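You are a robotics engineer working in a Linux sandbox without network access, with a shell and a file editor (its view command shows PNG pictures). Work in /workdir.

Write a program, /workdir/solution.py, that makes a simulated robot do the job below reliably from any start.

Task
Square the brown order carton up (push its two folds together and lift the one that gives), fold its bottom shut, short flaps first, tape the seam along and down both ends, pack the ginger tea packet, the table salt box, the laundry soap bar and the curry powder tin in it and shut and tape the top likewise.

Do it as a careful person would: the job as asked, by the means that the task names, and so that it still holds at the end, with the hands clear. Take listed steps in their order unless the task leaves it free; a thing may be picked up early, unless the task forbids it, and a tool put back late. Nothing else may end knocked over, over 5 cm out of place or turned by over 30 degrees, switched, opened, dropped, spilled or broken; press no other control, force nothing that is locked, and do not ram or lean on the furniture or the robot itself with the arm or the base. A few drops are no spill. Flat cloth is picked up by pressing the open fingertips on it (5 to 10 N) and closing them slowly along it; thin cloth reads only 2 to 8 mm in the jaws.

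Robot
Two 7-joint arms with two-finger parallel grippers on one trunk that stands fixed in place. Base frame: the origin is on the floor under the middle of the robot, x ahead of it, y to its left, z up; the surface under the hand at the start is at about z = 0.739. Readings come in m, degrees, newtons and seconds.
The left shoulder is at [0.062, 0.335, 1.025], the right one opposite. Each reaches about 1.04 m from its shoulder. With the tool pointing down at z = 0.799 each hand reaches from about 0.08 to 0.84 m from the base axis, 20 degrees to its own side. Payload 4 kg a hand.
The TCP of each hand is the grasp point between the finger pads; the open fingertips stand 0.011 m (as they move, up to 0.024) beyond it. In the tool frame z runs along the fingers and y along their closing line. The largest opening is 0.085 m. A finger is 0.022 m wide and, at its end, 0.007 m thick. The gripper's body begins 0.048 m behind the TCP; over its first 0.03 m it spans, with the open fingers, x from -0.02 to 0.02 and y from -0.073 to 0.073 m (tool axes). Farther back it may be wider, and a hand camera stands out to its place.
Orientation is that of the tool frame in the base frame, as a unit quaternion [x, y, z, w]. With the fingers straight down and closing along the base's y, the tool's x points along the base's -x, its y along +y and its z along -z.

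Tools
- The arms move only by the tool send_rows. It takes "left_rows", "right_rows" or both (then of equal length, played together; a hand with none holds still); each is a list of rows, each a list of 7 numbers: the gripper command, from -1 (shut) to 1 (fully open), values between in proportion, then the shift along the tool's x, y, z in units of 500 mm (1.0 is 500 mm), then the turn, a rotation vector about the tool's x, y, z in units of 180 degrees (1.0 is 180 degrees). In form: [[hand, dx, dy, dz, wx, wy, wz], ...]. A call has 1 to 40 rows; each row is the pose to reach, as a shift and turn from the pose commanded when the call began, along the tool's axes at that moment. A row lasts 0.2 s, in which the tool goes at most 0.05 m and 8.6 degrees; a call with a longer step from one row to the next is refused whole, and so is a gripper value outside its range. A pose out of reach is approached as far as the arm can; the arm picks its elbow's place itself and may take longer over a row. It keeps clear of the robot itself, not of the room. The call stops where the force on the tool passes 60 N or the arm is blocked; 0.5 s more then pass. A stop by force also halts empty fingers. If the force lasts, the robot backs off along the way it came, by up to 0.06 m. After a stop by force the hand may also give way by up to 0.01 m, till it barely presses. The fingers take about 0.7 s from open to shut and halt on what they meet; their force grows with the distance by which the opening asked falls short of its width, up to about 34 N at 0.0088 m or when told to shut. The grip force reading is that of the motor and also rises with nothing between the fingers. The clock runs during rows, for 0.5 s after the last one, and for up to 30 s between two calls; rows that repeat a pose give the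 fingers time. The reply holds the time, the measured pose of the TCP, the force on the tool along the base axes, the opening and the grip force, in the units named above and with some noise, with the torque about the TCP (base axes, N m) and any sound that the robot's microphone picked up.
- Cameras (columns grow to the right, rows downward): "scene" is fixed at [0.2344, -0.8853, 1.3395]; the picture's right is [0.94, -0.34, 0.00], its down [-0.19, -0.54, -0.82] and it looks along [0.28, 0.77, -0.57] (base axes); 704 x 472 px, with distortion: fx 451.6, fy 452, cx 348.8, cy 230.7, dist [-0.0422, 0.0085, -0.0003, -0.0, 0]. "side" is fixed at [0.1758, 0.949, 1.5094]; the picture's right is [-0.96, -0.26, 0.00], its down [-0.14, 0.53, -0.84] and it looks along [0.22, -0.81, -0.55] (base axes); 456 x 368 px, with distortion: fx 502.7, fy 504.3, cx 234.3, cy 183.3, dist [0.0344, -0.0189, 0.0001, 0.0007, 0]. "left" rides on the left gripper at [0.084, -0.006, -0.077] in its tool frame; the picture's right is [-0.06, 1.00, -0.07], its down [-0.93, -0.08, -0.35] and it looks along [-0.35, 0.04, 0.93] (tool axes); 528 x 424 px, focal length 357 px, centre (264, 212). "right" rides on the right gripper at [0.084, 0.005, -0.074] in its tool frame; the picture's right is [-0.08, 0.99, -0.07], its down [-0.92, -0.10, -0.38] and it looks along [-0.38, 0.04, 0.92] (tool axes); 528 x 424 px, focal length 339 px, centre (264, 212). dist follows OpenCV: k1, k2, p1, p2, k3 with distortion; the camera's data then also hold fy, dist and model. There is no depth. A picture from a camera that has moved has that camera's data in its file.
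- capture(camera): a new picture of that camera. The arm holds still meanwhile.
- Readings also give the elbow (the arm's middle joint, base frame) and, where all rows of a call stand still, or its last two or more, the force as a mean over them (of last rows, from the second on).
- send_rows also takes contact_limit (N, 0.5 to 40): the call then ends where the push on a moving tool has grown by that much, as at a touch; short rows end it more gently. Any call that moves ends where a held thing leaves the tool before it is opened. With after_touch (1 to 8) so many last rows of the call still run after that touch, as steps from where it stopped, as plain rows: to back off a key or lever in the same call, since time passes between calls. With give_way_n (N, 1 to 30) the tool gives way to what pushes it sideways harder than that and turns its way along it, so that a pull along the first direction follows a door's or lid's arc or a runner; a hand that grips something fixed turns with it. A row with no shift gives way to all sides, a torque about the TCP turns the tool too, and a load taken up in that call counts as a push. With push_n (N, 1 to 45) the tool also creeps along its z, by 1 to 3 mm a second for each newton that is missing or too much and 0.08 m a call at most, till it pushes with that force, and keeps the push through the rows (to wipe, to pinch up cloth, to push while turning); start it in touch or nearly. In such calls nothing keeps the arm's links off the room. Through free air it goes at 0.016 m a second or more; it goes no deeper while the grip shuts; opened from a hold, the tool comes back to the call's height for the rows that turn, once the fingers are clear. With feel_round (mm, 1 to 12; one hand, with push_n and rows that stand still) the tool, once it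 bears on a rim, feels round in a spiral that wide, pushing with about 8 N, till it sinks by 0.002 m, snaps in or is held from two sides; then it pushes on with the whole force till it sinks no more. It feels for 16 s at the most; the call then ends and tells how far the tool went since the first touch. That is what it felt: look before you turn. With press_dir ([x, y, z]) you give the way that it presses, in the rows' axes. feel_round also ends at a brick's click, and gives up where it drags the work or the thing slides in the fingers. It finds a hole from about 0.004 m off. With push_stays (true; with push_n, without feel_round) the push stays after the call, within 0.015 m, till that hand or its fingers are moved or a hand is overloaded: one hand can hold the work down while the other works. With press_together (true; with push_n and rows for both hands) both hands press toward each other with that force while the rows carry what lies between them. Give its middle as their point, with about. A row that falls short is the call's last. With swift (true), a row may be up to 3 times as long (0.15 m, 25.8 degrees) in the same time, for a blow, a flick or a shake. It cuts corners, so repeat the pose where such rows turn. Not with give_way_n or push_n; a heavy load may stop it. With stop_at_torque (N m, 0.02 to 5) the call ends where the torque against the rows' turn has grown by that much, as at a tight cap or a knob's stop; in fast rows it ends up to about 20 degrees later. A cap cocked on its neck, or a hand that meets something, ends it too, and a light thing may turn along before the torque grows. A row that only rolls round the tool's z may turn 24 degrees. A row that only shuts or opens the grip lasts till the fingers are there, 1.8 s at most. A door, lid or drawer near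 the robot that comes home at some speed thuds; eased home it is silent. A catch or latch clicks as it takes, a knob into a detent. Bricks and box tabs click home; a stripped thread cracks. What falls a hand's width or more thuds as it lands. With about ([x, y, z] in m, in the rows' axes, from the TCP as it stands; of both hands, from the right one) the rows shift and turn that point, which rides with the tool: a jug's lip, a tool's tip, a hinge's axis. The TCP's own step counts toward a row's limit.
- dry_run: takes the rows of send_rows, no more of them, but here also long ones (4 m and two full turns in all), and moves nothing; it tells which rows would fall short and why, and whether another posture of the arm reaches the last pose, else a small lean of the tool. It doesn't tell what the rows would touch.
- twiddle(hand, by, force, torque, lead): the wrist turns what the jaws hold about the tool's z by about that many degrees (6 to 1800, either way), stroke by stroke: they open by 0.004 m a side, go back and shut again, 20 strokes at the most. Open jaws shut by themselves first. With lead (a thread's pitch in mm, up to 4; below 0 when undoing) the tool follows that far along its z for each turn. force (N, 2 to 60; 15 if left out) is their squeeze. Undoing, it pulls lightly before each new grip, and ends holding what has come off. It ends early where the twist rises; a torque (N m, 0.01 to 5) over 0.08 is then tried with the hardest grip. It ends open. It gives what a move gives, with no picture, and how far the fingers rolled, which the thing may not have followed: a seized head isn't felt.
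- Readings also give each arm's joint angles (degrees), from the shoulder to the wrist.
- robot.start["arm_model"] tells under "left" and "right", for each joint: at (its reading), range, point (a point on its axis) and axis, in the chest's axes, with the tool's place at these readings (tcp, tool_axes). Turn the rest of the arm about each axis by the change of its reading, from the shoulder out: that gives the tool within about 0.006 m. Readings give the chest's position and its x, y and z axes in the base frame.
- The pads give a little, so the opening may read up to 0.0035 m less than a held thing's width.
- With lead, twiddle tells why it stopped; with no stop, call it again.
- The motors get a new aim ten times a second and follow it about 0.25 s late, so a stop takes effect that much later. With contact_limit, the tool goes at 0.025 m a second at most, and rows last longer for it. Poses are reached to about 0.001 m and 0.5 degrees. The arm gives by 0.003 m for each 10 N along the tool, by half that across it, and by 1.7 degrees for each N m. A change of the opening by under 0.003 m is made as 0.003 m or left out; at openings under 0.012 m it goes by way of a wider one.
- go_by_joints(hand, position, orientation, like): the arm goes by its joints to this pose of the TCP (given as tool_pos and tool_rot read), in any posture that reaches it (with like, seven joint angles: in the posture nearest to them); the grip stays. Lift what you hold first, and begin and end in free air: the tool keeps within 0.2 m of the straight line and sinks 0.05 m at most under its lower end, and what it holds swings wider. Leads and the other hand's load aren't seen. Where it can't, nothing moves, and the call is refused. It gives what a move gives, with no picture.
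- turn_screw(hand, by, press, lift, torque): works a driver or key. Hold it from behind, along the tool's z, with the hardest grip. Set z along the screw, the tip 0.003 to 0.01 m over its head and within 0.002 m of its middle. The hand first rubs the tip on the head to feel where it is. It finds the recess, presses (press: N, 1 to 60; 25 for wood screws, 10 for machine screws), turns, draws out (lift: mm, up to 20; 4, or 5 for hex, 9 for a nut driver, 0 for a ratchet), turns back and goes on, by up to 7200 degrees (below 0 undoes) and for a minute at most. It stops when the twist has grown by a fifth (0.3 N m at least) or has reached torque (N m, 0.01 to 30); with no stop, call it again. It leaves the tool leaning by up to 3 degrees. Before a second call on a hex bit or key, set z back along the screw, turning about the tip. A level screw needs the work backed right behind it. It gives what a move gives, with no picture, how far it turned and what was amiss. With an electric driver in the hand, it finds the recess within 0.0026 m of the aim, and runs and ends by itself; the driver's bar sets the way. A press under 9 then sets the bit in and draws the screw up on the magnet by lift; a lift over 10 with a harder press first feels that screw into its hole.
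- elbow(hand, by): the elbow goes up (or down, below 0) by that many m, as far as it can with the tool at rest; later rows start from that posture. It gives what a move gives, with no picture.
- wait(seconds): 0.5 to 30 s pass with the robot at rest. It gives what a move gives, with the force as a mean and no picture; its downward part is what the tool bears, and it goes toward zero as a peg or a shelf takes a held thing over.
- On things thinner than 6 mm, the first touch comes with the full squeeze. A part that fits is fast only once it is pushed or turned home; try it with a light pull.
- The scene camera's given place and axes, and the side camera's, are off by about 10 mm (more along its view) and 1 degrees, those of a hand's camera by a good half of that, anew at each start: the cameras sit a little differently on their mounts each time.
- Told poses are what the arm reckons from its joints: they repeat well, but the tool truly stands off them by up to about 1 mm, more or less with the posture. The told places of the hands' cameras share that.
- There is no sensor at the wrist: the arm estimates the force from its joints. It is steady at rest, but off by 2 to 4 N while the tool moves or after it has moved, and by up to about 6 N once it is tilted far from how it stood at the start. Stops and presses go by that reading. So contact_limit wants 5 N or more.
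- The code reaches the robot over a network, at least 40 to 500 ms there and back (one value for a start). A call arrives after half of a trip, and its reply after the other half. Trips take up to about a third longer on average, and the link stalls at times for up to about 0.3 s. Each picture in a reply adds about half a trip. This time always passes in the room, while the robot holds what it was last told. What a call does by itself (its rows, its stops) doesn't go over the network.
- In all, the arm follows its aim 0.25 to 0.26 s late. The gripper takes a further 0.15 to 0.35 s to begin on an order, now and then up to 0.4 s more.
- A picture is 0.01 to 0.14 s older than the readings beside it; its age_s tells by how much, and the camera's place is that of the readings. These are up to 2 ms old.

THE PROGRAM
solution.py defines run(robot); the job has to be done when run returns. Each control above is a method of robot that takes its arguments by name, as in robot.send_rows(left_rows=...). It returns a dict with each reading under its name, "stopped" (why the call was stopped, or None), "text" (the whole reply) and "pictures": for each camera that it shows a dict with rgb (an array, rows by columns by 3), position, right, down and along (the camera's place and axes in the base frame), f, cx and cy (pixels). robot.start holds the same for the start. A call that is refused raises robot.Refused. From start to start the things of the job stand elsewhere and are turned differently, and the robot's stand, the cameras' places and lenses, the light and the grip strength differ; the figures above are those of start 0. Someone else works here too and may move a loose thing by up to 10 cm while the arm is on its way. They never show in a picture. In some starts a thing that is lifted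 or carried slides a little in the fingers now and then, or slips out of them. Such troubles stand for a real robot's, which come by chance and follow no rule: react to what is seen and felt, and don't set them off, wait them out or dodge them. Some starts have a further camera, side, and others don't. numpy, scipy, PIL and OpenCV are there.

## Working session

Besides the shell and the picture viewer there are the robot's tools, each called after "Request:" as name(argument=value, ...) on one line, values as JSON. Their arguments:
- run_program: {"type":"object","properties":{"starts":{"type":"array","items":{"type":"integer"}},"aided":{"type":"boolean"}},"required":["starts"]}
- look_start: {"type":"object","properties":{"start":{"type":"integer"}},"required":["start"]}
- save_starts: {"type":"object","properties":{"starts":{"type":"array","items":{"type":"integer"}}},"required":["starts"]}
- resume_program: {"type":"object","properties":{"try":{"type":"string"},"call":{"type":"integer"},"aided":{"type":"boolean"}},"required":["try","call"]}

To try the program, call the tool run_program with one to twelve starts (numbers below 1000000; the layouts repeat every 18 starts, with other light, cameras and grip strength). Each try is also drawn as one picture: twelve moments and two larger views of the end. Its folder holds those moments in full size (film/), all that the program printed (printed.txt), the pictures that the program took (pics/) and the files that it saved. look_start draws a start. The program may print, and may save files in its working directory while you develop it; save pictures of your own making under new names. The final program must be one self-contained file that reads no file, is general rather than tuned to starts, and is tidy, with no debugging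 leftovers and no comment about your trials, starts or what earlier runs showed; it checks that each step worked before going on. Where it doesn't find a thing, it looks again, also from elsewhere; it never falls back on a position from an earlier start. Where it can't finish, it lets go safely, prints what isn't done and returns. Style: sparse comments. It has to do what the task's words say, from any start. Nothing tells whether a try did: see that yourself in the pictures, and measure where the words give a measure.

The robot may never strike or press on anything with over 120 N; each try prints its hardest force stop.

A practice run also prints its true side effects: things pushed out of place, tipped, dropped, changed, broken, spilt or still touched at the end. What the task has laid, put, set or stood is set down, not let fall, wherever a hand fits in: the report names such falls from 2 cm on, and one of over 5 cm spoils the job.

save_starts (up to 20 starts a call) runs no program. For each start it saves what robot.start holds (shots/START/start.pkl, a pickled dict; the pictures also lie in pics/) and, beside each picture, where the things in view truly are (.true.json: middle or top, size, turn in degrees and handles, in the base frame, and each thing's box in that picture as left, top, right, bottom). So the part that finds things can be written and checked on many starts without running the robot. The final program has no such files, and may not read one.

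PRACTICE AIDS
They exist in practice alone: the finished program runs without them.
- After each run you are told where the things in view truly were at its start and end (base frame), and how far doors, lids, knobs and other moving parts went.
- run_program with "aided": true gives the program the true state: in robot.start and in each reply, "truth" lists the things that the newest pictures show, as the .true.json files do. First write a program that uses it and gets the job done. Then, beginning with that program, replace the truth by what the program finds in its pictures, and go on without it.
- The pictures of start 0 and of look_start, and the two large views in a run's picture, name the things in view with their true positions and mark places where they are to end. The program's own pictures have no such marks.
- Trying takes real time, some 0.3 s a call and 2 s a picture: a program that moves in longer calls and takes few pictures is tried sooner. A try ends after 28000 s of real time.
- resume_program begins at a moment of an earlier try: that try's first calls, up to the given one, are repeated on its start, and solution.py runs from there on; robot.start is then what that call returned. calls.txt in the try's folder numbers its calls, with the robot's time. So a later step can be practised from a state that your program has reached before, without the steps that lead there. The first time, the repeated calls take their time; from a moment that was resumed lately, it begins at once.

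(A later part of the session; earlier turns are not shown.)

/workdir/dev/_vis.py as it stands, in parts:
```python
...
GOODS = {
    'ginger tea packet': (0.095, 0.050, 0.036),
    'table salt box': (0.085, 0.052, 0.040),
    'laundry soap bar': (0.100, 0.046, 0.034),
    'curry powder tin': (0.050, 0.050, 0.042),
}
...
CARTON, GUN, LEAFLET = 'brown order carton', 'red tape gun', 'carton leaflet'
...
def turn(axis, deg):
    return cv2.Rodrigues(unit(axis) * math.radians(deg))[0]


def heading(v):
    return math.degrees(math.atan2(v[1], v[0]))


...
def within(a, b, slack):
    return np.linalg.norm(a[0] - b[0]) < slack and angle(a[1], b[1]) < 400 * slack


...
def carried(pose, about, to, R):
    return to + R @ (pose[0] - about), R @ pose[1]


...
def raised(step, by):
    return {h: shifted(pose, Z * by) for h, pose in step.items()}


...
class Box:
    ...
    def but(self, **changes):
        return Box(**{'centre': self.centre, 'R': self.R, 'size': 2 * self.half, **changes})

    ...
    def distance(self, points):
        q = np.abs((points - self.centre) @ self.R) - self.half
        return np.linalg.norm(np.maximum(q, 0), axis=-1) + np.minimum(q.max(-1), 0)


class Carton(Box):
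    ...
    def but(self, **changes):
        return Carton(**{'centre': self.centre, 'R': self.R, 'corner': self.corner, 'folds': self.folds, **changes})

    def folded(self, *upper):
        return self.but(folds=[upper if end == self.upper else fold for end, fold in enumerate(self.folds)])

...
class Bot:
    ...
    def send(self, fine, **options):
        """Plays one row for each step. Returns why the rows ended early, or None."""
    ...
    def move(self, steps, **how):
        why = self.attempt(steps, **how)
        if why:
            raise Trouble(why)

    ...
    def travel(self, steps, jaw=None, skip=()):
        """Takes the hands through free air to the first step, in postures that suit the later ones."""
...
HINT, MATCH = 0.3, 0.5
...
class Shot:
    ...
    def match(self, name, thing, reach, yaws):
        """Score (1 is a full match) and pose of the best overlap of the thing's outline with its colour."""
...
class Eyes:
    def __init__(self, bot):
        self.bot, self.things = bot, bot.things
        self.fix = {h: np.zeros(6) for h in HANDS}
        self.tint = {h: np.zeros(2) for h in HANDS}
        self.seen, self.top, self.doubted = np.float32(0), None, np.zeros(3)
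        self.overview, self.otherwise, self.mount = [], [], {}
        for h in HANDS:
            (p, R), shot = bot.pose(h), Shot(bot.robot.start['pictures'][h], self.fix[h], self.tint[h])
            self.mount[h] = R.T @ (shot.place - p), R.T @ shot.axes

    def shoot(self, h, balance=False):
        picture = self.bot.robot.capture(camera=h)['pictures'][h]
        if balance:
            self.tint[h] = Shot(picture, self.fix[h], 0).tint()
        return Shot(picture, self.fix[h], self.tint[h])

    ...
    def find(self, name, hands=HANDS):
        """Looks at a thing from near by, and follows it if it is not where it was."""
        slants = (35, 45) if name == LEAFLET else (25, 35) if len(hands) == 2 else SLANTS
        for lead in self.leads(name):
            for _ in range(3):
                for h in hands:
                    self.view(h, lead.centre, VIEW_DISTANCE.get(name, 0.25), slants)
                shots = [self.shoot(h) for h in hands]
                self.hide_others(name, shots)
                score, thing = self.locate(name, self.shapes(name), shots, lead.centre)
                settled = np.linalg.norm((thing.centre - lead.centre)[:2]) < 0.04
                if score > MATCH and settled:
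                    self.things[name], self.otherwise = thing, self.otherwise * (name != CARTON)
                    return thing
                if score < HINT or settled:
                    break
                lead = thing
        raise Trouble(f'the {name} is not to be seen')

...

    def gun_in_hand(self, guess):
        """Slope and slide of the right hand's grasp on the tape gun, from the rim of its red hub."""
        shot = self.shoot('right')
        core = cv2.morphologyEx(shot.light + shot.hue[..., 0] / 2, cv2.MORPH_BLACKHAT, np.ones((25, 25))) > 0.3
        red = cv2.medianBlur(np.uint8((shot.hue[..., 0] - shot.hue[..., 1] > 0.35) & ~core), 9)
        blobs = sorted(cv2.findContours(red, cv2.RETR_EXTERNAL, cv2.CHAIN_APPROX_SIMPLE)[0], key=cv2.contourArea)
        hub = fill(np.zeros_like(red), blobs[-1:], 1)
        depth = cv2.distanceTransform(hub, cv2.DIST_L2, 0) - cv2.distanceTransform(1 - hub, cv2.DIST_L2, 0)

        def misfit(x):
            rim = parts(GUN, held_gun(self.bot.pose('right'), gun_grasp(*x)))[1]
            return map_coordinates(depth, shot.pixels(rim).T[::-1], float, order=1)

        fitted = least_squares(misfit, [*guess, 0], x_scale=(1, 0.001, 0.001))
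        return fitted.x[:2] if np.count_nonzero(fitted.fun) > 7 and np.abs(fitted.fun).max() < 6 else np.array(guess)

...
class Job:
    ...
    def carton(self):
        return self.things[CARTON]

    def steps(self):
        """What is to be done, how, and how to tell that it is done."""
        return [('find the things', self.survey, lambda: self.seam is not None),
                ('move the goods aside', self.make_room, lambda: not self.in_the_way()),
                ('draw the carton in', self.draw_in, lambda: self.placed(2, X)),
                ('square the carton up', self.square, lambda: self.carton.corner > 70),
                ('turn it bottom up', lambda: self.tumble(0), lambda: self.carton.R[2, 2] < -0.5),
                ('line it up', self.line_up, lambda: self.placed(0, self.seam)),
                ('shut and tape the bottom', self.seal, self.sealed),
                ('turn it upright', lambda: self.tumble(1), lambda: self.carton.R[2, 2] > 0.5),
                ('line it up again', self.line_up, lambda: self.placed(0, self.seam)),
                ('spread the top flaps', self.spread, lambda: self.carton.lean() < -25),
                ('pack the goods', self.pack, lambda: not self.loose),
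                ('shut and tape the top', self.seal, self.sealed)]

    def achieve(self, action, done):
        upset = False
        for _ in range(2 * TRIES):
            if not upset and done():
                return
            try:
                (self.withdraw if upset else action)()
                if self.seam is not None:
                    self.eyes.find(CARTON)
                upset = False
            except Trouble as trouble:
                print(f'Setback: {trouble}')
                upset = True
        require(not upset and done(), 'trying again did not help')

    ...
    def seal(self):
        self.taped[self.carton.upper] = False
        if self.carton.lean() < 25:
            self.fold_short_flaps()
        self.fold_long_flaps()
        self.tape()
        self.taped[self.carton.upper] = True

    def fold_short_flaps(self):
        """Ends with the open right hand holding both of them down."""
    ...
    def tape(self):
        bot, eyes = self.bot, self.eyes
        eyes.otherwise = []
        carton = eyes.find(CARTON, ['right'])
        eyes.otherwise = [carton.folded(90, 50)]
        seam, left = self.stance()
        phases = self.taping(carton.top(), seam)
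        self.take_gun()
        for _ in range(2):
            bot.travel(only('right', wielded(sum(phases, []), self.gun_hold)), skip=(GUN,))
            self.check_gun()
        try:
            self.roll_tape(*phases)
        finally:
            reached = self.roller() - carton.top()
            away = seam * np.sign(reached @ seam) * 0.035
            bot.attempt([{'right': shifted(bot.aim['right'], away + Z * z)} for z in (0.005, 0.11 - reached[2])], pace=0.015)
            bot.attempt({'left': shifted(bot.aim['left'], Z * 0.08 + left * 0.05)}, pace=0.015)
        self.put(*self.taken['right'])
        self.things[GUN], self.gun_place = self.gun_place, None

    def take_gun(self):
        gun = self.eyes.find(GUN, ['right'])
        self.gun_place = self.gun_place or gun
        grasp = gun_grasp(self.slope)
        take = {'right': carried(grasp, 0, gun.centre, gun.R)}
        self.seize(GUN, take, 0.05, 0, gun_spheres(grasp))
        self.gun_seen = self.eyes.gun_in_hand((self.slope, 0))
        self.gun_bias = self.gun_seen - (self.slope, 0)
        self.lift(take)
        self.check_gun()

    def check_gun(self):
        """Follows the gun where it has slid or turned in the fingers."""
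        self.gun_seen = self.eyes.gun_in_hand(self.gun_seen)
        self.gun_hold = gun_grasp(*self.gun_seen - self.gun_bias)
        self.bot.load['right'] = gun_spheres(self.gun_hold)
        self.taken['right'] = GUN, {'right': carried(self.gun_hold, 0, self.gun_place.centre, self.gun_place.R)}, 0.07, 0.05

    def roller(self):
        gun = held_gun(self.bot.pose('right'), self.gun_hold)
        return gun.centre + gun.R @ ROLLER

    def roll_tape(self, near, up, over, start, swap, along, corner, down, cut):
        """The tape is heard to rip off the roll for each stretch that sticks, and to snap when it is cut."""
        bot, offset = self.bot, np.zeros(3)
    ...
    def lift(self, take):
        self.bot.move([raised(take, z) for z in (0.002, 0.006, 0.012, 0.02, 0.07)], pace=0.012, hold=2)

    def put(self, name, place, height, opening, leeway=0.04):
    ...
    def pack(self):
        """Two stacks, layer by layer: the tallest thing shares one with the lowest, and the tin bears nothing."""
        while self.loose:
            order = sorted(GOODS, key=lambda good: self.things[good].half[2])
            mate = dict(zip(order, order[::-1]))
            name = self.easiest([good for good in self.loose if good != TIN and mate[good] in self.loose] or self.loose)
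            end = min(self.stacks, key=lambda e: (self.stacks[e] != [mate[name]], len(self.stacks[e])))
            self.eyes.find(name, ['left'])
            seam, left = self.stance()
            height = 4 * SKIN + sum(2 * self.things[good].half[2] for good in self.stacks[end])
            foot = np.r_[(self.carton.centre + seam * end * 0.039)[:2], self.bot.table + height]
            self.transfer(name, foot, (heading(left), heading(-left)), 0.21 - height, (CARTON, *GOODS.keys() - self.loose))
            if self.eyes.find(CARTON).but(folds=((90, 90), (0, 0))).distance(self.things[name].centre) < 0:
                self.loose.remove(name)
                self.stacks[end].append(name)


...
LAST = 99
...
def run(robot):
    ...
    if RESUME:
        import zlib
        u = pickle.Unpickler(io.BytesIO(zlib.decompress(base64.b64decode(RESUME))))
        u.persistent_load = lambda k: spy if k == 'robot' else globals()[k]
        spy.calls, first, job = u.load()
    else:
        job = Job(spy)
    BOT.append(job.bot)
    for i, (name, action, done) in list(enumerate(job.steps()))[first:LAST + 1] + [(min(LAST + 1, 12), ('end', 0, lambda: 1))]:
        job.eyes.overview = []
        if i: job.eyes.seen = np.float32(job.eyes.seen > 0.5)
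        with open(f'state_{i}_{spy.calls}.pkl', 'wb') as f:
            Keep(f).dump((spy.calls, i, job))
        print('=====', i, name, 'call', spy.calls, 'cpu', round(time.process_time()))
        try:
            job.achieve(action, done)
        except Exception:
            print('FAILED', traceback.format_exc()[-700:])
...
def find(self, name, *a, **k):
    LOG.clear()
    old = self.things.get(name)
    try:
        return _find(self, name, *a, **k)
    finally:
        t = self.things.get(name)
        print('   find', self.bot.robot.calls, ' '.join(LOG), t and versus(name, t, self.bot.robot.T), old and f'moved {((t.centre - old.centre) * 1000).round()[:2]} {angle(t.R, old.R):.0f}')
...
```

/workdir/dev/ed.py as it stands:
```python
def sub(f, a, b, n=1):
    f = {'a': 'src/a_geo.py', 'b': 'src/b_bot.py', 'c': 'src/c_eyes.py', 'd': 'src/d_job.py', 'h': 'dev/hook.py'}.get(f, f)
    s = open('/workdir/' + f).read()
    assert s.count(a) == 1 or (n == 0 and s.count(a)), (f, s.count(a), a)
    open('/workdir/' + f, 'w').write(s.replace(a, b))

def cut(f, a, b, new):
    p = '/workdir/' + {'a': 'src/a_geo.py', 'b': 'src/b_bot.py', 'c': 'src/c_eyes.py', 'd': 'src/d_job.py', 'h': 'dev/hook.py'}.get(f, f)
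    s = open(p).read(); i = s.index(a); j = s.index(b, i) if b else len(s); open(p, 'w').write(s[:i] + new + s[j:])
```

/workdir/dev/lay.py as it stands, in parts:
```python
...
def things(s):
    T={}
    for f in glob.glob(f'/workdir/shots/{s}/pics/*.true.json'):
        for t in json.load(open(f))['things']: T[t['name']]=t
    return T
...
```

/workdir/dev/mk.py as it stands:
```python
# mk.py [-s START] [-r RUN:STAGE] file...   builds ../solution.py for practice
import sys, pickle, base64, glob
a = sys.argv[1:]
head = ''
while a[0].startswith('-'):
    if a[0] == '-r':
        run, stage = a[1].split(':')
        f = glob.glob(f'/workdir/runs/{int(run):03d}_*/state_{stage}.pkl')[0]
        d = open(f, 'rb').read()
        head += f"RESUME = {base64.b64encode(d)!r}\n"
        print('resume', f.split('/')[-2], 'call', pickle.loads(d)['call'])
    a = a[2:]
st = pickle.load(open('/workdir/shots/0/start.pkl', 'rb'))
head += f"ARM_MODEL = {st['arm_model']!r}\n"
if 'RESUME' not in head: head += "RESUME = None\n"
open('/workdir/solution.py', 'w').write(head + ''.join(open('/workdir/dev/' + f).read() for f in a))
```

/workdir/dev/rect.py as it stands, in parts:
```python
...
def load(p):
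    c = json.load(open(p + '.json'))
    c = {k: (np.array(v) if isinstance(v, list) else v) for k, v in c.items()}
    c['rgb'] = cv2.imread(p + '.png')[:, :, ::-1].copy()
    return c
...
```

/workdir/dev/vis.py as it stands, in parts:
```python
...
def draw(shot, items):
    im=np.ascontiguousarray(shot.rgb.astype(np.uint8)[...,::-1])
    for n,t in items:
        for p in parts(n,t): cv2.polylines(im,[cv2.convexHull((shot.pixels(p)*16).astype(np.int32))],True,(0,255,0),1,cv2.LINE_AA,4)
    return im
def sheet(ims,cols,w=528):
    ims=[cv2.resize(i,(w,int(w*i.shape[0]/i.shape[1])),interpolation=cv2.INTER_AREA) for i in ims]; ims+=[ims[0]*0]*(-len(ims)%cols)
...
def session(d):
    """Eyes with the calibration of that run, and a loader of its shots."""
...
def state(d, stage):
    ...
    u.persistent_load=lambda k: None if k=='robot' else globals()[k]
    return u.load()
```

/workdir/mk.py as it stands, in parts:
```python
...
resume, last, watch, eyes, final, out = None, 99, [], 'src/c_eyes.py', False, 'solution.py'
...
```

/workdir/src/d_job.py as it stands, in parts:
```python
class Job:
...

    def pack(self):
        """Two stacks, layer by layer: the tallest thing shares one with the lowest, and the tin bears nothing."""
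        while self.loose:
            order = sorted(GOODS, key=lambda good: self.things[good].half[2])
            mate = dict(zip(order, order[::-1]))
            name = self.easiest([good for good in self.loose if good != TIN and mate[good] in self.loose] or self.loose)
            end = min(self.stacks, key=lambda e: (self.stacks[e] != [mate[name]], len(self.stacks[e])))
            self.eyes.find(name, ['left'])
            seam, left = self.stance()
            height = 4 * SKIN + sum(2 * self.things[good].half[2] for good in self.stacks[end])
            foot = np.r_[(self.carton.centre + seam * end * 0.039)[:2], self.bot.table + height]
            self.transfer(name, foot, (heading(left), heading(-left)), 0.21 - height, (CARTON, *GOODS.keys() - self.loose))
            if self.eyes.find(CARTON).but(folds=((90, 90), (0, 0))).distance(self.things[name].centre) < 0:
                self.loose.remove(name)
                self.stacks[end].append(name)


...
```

```bash
cd /workdir && cat > /tmp/e1.py <<'EOF'
exec(open('dev/ed.py').read())
sub('d', """                ('shut and tape the bottom', self.seal, self.sealed),
""", """                ('shut and tape the bottom', self.seal, self.sealed),
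                ('put the tape gun aside', self.return_gun, lambda: not self.gun_place),
""")
sub('d', """                ('shut and tape the top', self.seal, self.sealed)]""", """                ('shut and tape the top', self.seal, self.sealed),
                ('put the tape gun back', self.return_gun, lambda: not self.gun_place)]""")
sub('d', """        self.tape()
        self.taped[self.carton.upper] = True
""", """        self.tape()
        self.taped[self.carton.upper] = True
        self.put(*self.taken['right'])
""")
sub('d', """        self.put(*self.taken['right'])
        self.things[GUN], self.gun_place = self.gun_place, None

    def take_gun(self):
        gun = self.eyes.find(GUN, ['right'])
""", """
    def return_gun(self):
        gun, place = self.eyes.find(GUN, ['right']), self.gun_place
        if within((gun.centre, gun.R), (place.centre, place.R), 0.02):
            self.gun_place = None
        else:
            self.take_gun(gun)
            self.put(*self.taken['right'])

    def take_gun(self, gun):
""")
sub('d', "        self.take_gun()\n", "        self.take_gun(eyes.find(GUN, ['right']))\n")
sub('d', """        self.lift(take)
        self.put(name, place, lift, width + 0.007, 0.012)
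        self.things[name] = good.but(centre=goal, R=place[h][1] @ take[h][1].T @ good.R)
""", """        try:
            self.lift(take)
            self.put(name, place, lift, width + 0.007, 0.012)
        finally:
            if not bot.load[h]:     # set down or slipped, it lies under the hand
                p, R = carried((good.centre, good.R), take[h][0], bot.aim[h][0], bot.aim[h][1] @ take[h][1].T)
                self.things[name] = good.but(centre=np.r_[p[:2], goal[2]], R=turn(Z, heading(R[:, 0])))

    def take_stock(self):
        \"\"\"Returns the goods that are not yet in the carton.\"\"\"
        inside = self.carton.folded(0, 0)
        for name in [name for name in self.loose if inside.distance(self.things[name].centre) < 0]:
            self.loose.remove(name)
            self.stacks[np.sign((self.things[name].centre - inside.centre) @ self.seam)].append(name)
        return self.loose
""")
sub('d', "        while self.loose:\n", "        while self.take_stock():\n")
sub('d', """            if self.eyes.find(CARTON).but(folds=((90, 90), (0, 0))).distance(self.things[name].centre) < 0:
                self.loose.remove(name)
                self.stacks[end].append(name)
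""", """            self.eyes.find(CARTON)
""")
sub('h', "min(LAST + 1, 12)", "min(LAST + 1, 14)")
EOF
python3 /tmp/e1.py && ./mk.py && cat dev/sum.py && cat > /tmp/t10.py <<'EOF'
exec(open('/workdir/dev/vis.py').read())
ims=[]
for d in sys.argv[1:]:
    e,shot,ns=session(d); L=open(glob.glob(f'/workdir/runs/{d}*/log.txt')[0]).read()
    L=L[L.index('pack the goods'):L.index('shut and tape the top')]
    job=state(d,11)[2]; name=None; out=[]
    for m in re.finditer(r'find (\d+) .*?(brown orde|ginger tea|table salt|laundry so|curry powd)',L):
        if not m[2].startswith('brown'): name=[g for g in GOODS if g.startswith(m[2])][0]
        elif name:
            n=int(m[1]); sc=[shot(k).match(name,job.things[name],0.03,range(-24,25,8))[0] for k in (n-1,n)]
            out.append(f'{name.split()[1]} {sc[0]:.2f}/{sc[1]:.2f}'); 
            if len(ims)<8: ims+=[draw(shot(k),[(name,job.things[name])]) for k in (n-1,n)]
            name=None
    print(d,*out)
sheet(ims,4,300)
EOF
python3 /tmp/t10.py 061_start206 061_start207 061_start208 061_start209 059_start200 059_start202 059_start204 058_start199
```

```text
#!/usr/bin/env python3
# anomalies of runs: sum.py [run-prefix]
import sys,re,glob
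pre=sys.argv[1] if len(sys.argv)>1 else sorted(glob.glob('/workdir/runs/*'))[-1].split('/')[-1][:3]
for d in sorted(glob.glob(f'/workdir/runs/{pre}*')):
    n=int(d.split('start')[1]); print('##',d.split('/')[-1],'layout',n%18); st=''; tape=[]; felt=[]
    try: L=open(d+'/log.txt').read().split('\n')
    except OSError: continue
    for l in L:
        l=re.sub(r'\s+',' ',l).strip().replace('bot.move(','').replace('[ ','[')
        l=re.sub(r'the force on the tool changed by as much as was asked.*got','CONTACT',l)
        show=False
        if l.startswith('====='): st=l.split()[1]
        elif l.startswith('@'): w=l.split(); tape.append({'R':'.','RR':':','-':'_'}.get(w[3],w[3]) if int(w[1])<7 and int(w[2])<(9 if 'R' in w[3] else 7) and abs(int(w[4]))<6 else ' '+'/'.join(w[1:5])+' ')
        elif l.startswith('GUN'): show=abs(float(l.split()[2]))>2.5 or 'nose' in l and abs(float(re.search(r'nose (\S+)',l)[1]))>1.6 or 'bias [0. 0.]' in l
        elif l.startswith('felt'): felt.append(l.split()[1])
        elif l.startswith('find'):
            f=sorted(int(x) for x in re.findall(r' f(\d+)',l)) or [int(x) for x in re.findall(r' s(-?\d+)',l)][-1:]
            e=re.search(r'err \[(.*?)\] dy(\S+)',l); m=re.search(r'moved \[(.*?)\] (\d+)',l)
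            show=not f or f[-1]<60 or (e and (max(abs(float(x)) for x in e[1].split())>3.5 or abs(float(e[2]))>2.5 and 'curry' not in l)) or (m and st!='0' and max(abs(float(x)) for x in m[1].split())>15)
            l=l.split('|')[0]+(m[0] if m and '|' in l else ''); show=show and 'carton lea err' not in l and not (st=='7' and f[-1]>=60 and abs(float(e[2]) if e else 0)>9)
        elif l.startswith('confirm'):
            m=re.search(r'[fs](-?\d+)/?(\d*)$',l); show=int(m[1])<45 or int(m[2] or 0)>4
        elif l.startswith('best'): show=int(re.search(r'\[\((\d+)',l)[1])>600
        elif l.startswith('!! way'): show=bool(re.search(r'-\d\d@|S\d{4}',l))
        elif l.startswith('calibrated'): show=float(l.split()[1])<0.7
        elif re.match(r'\d+ \d+s ',l):
            F=max([abs(int(x)) for m in re.findall(r'F\[(.*?)\]',l) for x in m.split()] or [0])
            rest=re.sub(r'^.*g\d+( d\[.*?\])?( q\[.*?\])?','',l).strip()
            if 'roll_tape' in l and re.fullmatch(r'((rip|snap),? ?)+',rest): tape+=['S|']*('snap' in rest); rest=''
            if 'feel:' in l and 'CONTACT' in rest: rest=''
            show=rest or F>(6 if 'travel' in l else 44)
            l=re.sub(r' q\[.*?\]','',l) if 'CONTACT' in l or 'held thing' in l else l
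        elif re.match(r'\d+ shot',l): pass
        else: show=l and not l.startswith(('File','^','~','job.','raise','require','return'))
        if show: print(f'[{st}]',l[:230])
    print('   felt',*felt,'tape',''.join(tape).replace('  ',' '), 'time', ([l.split()[1] for l in L if re.match(r'\d+ \d+s ',l)] or [0])[-1])
061_start206 salt 0.69/0.75 soap 0.86/0.93 powder 0.96/0.67 tea 0.90/0.94
061_start207 salt 0.69/0.76 soap 0.81/0.93 powder 0.77/0.67 tea 0.88/0.95
061_start208 tea 0.93/0.93 soap 0.85/0.94 salt 0.69/0.76 powder 0.89/0.77
061_start209 tea 0.92/0.93 soap 0.88/0.94 salt 0.80/0.75 powder 0.84/0.85
059_start200 salt 0.68/0.76 soap 0.92/0.96 powder 0.91/0.67 tea 0.94/0.94
059_start202 tea 0.80/0.89 soap 0.83/0.94 salt 0.66/0.77 powder 0.84/0.76
059_start204 tea 0.94/0.92 soap 0.92/0.95 salt 0.67/0.76 powder 0.93/0.60
058_start199 tea 0.85/0.88 soap 0.87/0.93 salt 0.64/0.72 powder 1.04/0.55
```

```bash
cd /workdir && cat > /tmp/e2.py <<'EOF'
exec(open('dev/ed.py').read())
sub('c', "self.overview, self.otherwise, self.mount = [], [], {}", "self.overview, self.latest, self.otherwise, self.mount = [], [], [], {}")
sub('c', "                shots = [self.shoot(h) for h in hands]\n                self.hide_others", "                shots = self.latest = [self.shoot(h) for h in hands]\n                self.hide_others")
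sub('c', "    def gun_in_hand(", '''    def shows(self, name):
        """Whether the latest pictures have the thing about where it is thought to be."""
        return any(shot.match(name, self.things[name], 0.05, range(0, 180, 12))[0] > HINT for shot in self.latest)

    def gun_in_hand(''')
cut('d', "    def take_stock(self):", "    def pack(self):", '''    def in_carton(self, name):
        return self.carton.folded(0, 0).distance(self.things[name].centre) < 0

    def take_stock(self):
        """Returns the goods that are still to be packed."""
        for name in filter(self.in_carton, list(self.loose)):
            if not self.eyes.shows(name):
                with contextlib.suppress(Trouble):      # if it is not on the table either, the walls hide it
                    self.eyes.find(name, ['left'])
            if self.in_carton(name):
                self.loose.remove(name)
                self.stacks[np.sign((self.things[name].centre - self.carton.centre) @ self.seam)].append(name)
        return self.loose

''')
sub('h', "job.eyes.overview = []", "job.eyes.overview = job.eyes.latest = []")
sub('dev/sum.py', "st=='7'", "st=='8'")
EOF
python3 /tmp/e2.py; grep -n -A16 "def pack" src/d_job.py; cat > dev/x_slip.py <<'EOF'

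_put, DROPPED = Job.put, []
def put(self, name, place, height, opening, leeway=0.04):
    bot, (h,) = self.bot, place
    if name != GUN and name not in DROPPED:
        DROPPED.append(name)
        bot.travel([raised(place, height), place], skip=(name,))
        bot.move(raised(place, 0.055), pace=0.01)
        bot.jaw[h] = opening
        bot.send([{h: bot.aim[h]}] * 4)
    return _put(self, name, place, height, opening, leeway)
Job.put = put
EOF
./mk.py -r 61_209:10 dev/x_slip.py
```

```text
602:    def pack(self):
603-        """Two stacks, layer by layer: the tallest thing shares one with the lowest, and the tin bears nothing."""
604-        while self.take_stock():
605-            order = sorted(GOODS, key=lambda good: self.things[good].half[2])
606-            mate = dict(zip(order, order[::-1]))
607-            name = self.easiest([good for good in self.loose if good != TIN and mate[good] in self.loose] or self.loose)
608-            end = min(self.stacks, key=lambda e: (self.stacks[e] != [mate[name]], len(self.stacks[e])))
609-            self.eyes.find(name, ['left'])
610-            seam, left = self.stance()
611-            height = 4 * SKIN + sum(2 * self.things[good].half[2] for good in self.stacks[end])
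612-            foot = np.r_[(self.carton.centre + seam * end * 0.039)[:2], self.bot.table + height]
613-            self.transfer(name, foot, (heading(left), heading(-left)), 0.21 - height, (CARTON, *GOODS.keys() - self.loose))
614-            self.eyes.find(CARTON)
615-
616-
617-def run(robot):
618-    job = Job(robot)
resume /workdir/runs/061_start209/state_10_259.pkl
```

Request:
resume_program(try="061_start209", call=259, aided=true)

```text
start 209: the program ran to its end; ended at 1113 s after 157 calls; force stops 0; side effects: order tea was dropped, not set down; order salt was dropped, not set down; order soap was dropped, not set down; order curry was dropped, not set down; ginger tea packet was let fall 6 cm into its place; table salt box was let fall 5 cm into its place; picture: runs/062_start209/film.png
truly, at the start (base frame, m): brown order carton middle [0.49, -0.207, 0.75], turned -96.0 degrees; ginger tea packet middle [0.584, 0.015, 0.766], turned -77.0 degrees; brown order carton inside top [0.446, -0.202, 0.827], turned -96.0 degrees; table salt box middle [0.495, 0.212, 0.768], turned -65.0 degrees; laundry soap bar middle [0.476, 0.084, 0.765], turned 134.0 degrees; curry powder tin middle [0.657, -0.037, 0.769], turned 33.0 degrees; brown order carton back wall middle [0.474, -0.356, 0.759], turned to 178.0 degrees (shut 90.0, open 0.0); brown order carton back bottom flap middle [0.385, -0.347, 0.759], turned to 0.0 degrees (shut 90.0, open 0.0); brown order carton right wall middle [0.47, -0.386, 0.753], turned to 2.0 degrees (shut 90.0, open 0.0); brown order carton right bottom flap middle [0.386, -0.377, 0.753], turned to -0.0 degrees (shut 90.0, open 0.0); brown order carton back top flap middle [0.562, -0.366, 0.759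], turned to 0.0 degrees (shut 90.0, open 0.0); brown order carton left wall middle [0.493, -0.177, 0.757], turned to 2.0 degrees (shut 90.0, open 0.0); brown order carton front bottom flap middle [0.402, -0.197, 0.75], turned to 0.0 degrees (shut 90.0, open 0.0); brown order carton left bottom flap middle [0.409, -0.168, 0.757], turned to 0.0 degrees (shut 90.0, open 0.0); brown order carton right top flap middle [0.555, -0.395, 0.753], turned to -0.0 degrees (shut 90.0, open 0.0); brown order carton front top flap middle [0.578, -0.217, 0.75], turned to 0.0 degrees (shut 90.0, open 0.0)
truly, at the end (base frame, m): brown order carton middle [0.48, -0.068, 0.801], turned 14.0 degrees; ginger tea packet middle [0.479, -0.148, 0.773], turned -79.0 degrees; brown order carton inside top [0.498, -0.143, 0.756], turned 14.0 degrees; laundry soap bar middle [0.553, -0.131, 0.772], turned 105.0 degrees; curry powder tin middle [0.541, -0.133, 0.81], turned -44.0 degrees; brown order carton front top flap middle [0.489, -0.106, 0.851], turned to 90.3 degrees (shut 90.0, open 0.0); brown order carton back top flap middle [0.513, -0.179, 0.851], turned to 90.3 degrees (shut 90.0, open 0.0); brown order carton left top flap middle [0.434, -0.157, 0.848], turned to 90.0 degrees (shut 90.0, open 0.0); brown order carton right top flap middle [0.569, -0.128, 0.848], turned to 90.0 degrees (shut 90.0, open 0.0); brown order carton back wall middle [0.522, -0.216, 0.801], turned to 92.5 degrees (shut 90.0, open 0.0); brown order carton left wall middle [0.398, -0.168, 0.801], turned to 87.5 degrees (shut 90.0, open 0.0); brown order carton right wall middle [0.605, -0.117, 0.801], turned to 87.5 degrees (shut 90.0, open 0.0); brown order carton left bottom flap middle [0.434, -0.157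, 0.754], turned to 89.7 degrees (shut 90.0, open 0.0); brown order carton back bottom flap middle [0.513, -0.179, 0.75], turned to 90.0 degrees (shut 90.0, open 0.0); brown order carton front bottom flap middle [0.489, -0.106, 0.75], turned to 90.0 degrees (shut 90.0, open 0.0); red tape gun middle [0.449, -0.612, 0.777], turned 10.0 degrees
truly, parts that move: brown order carton back wall turns from 90 (shut) to 0 (open) degrees: 178 at the start, 47.3 to 178 on the way, 92.5 at the end; brown order carton back bottom flap turns from 90 (shut) to 0 (open) degrees: 0 at the start, 0 to 90.3 on the way, 90 at the end; brown order carton right wall turns from 90 (shut) to 0 (open) degrees: 2 at the start, 2 to 132.7 on the way, 87.5 at the end; brown order carton right bottom flap turns from 90 (shut) to 0 (open) degrees: -0 at the start, -0 to 94 on the way, 89.7 at the end; brown order carton back top flap turns from 90 (shut) to 0 (open) degrees: 0 at the start, -79.7 to 90.3 on the way, 90.3 at the end; brown order carton left wall turns from 90 (shut) to 0 (open) degrees: 2 at the start, 2 to 132.7 on the way, 87.5 at the end; brown order carton front bottom flap turns from 90 (shut) to 0 (open) degrees: 0 at the start, 0 to 90.4 on the way, 90 at the end; brown order carton left bottom flap turns from 90 (shut) to 0 (open) degrees: 0 at the start, 0 to 94.7 on the way, 89.7 at the end
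reached 14 end setbacks 4
```

```bash
cd /workdir && dev/sum.py 062 | cut -c1-200; ./mk.py
```

```text
## 062_start209 layout 11
[11] Setback: the left hand lost what it held
[11] Setback: the left hand lost what it held
[11] Setback: the left hand lost what it held
[11] Setback: the left hand lost what it held
[12] 373 1018s tape:travel |r F[1 0 -7] gap22 g26 q[-13 68 -20 47 -67 100 -62]
[12] 402 1082s put:travel |r F[2 2 -8] gap22 g26 q[-48 36 -11 97 9 48 43]
   felt tape _.......:...:....S| time 1112s
```

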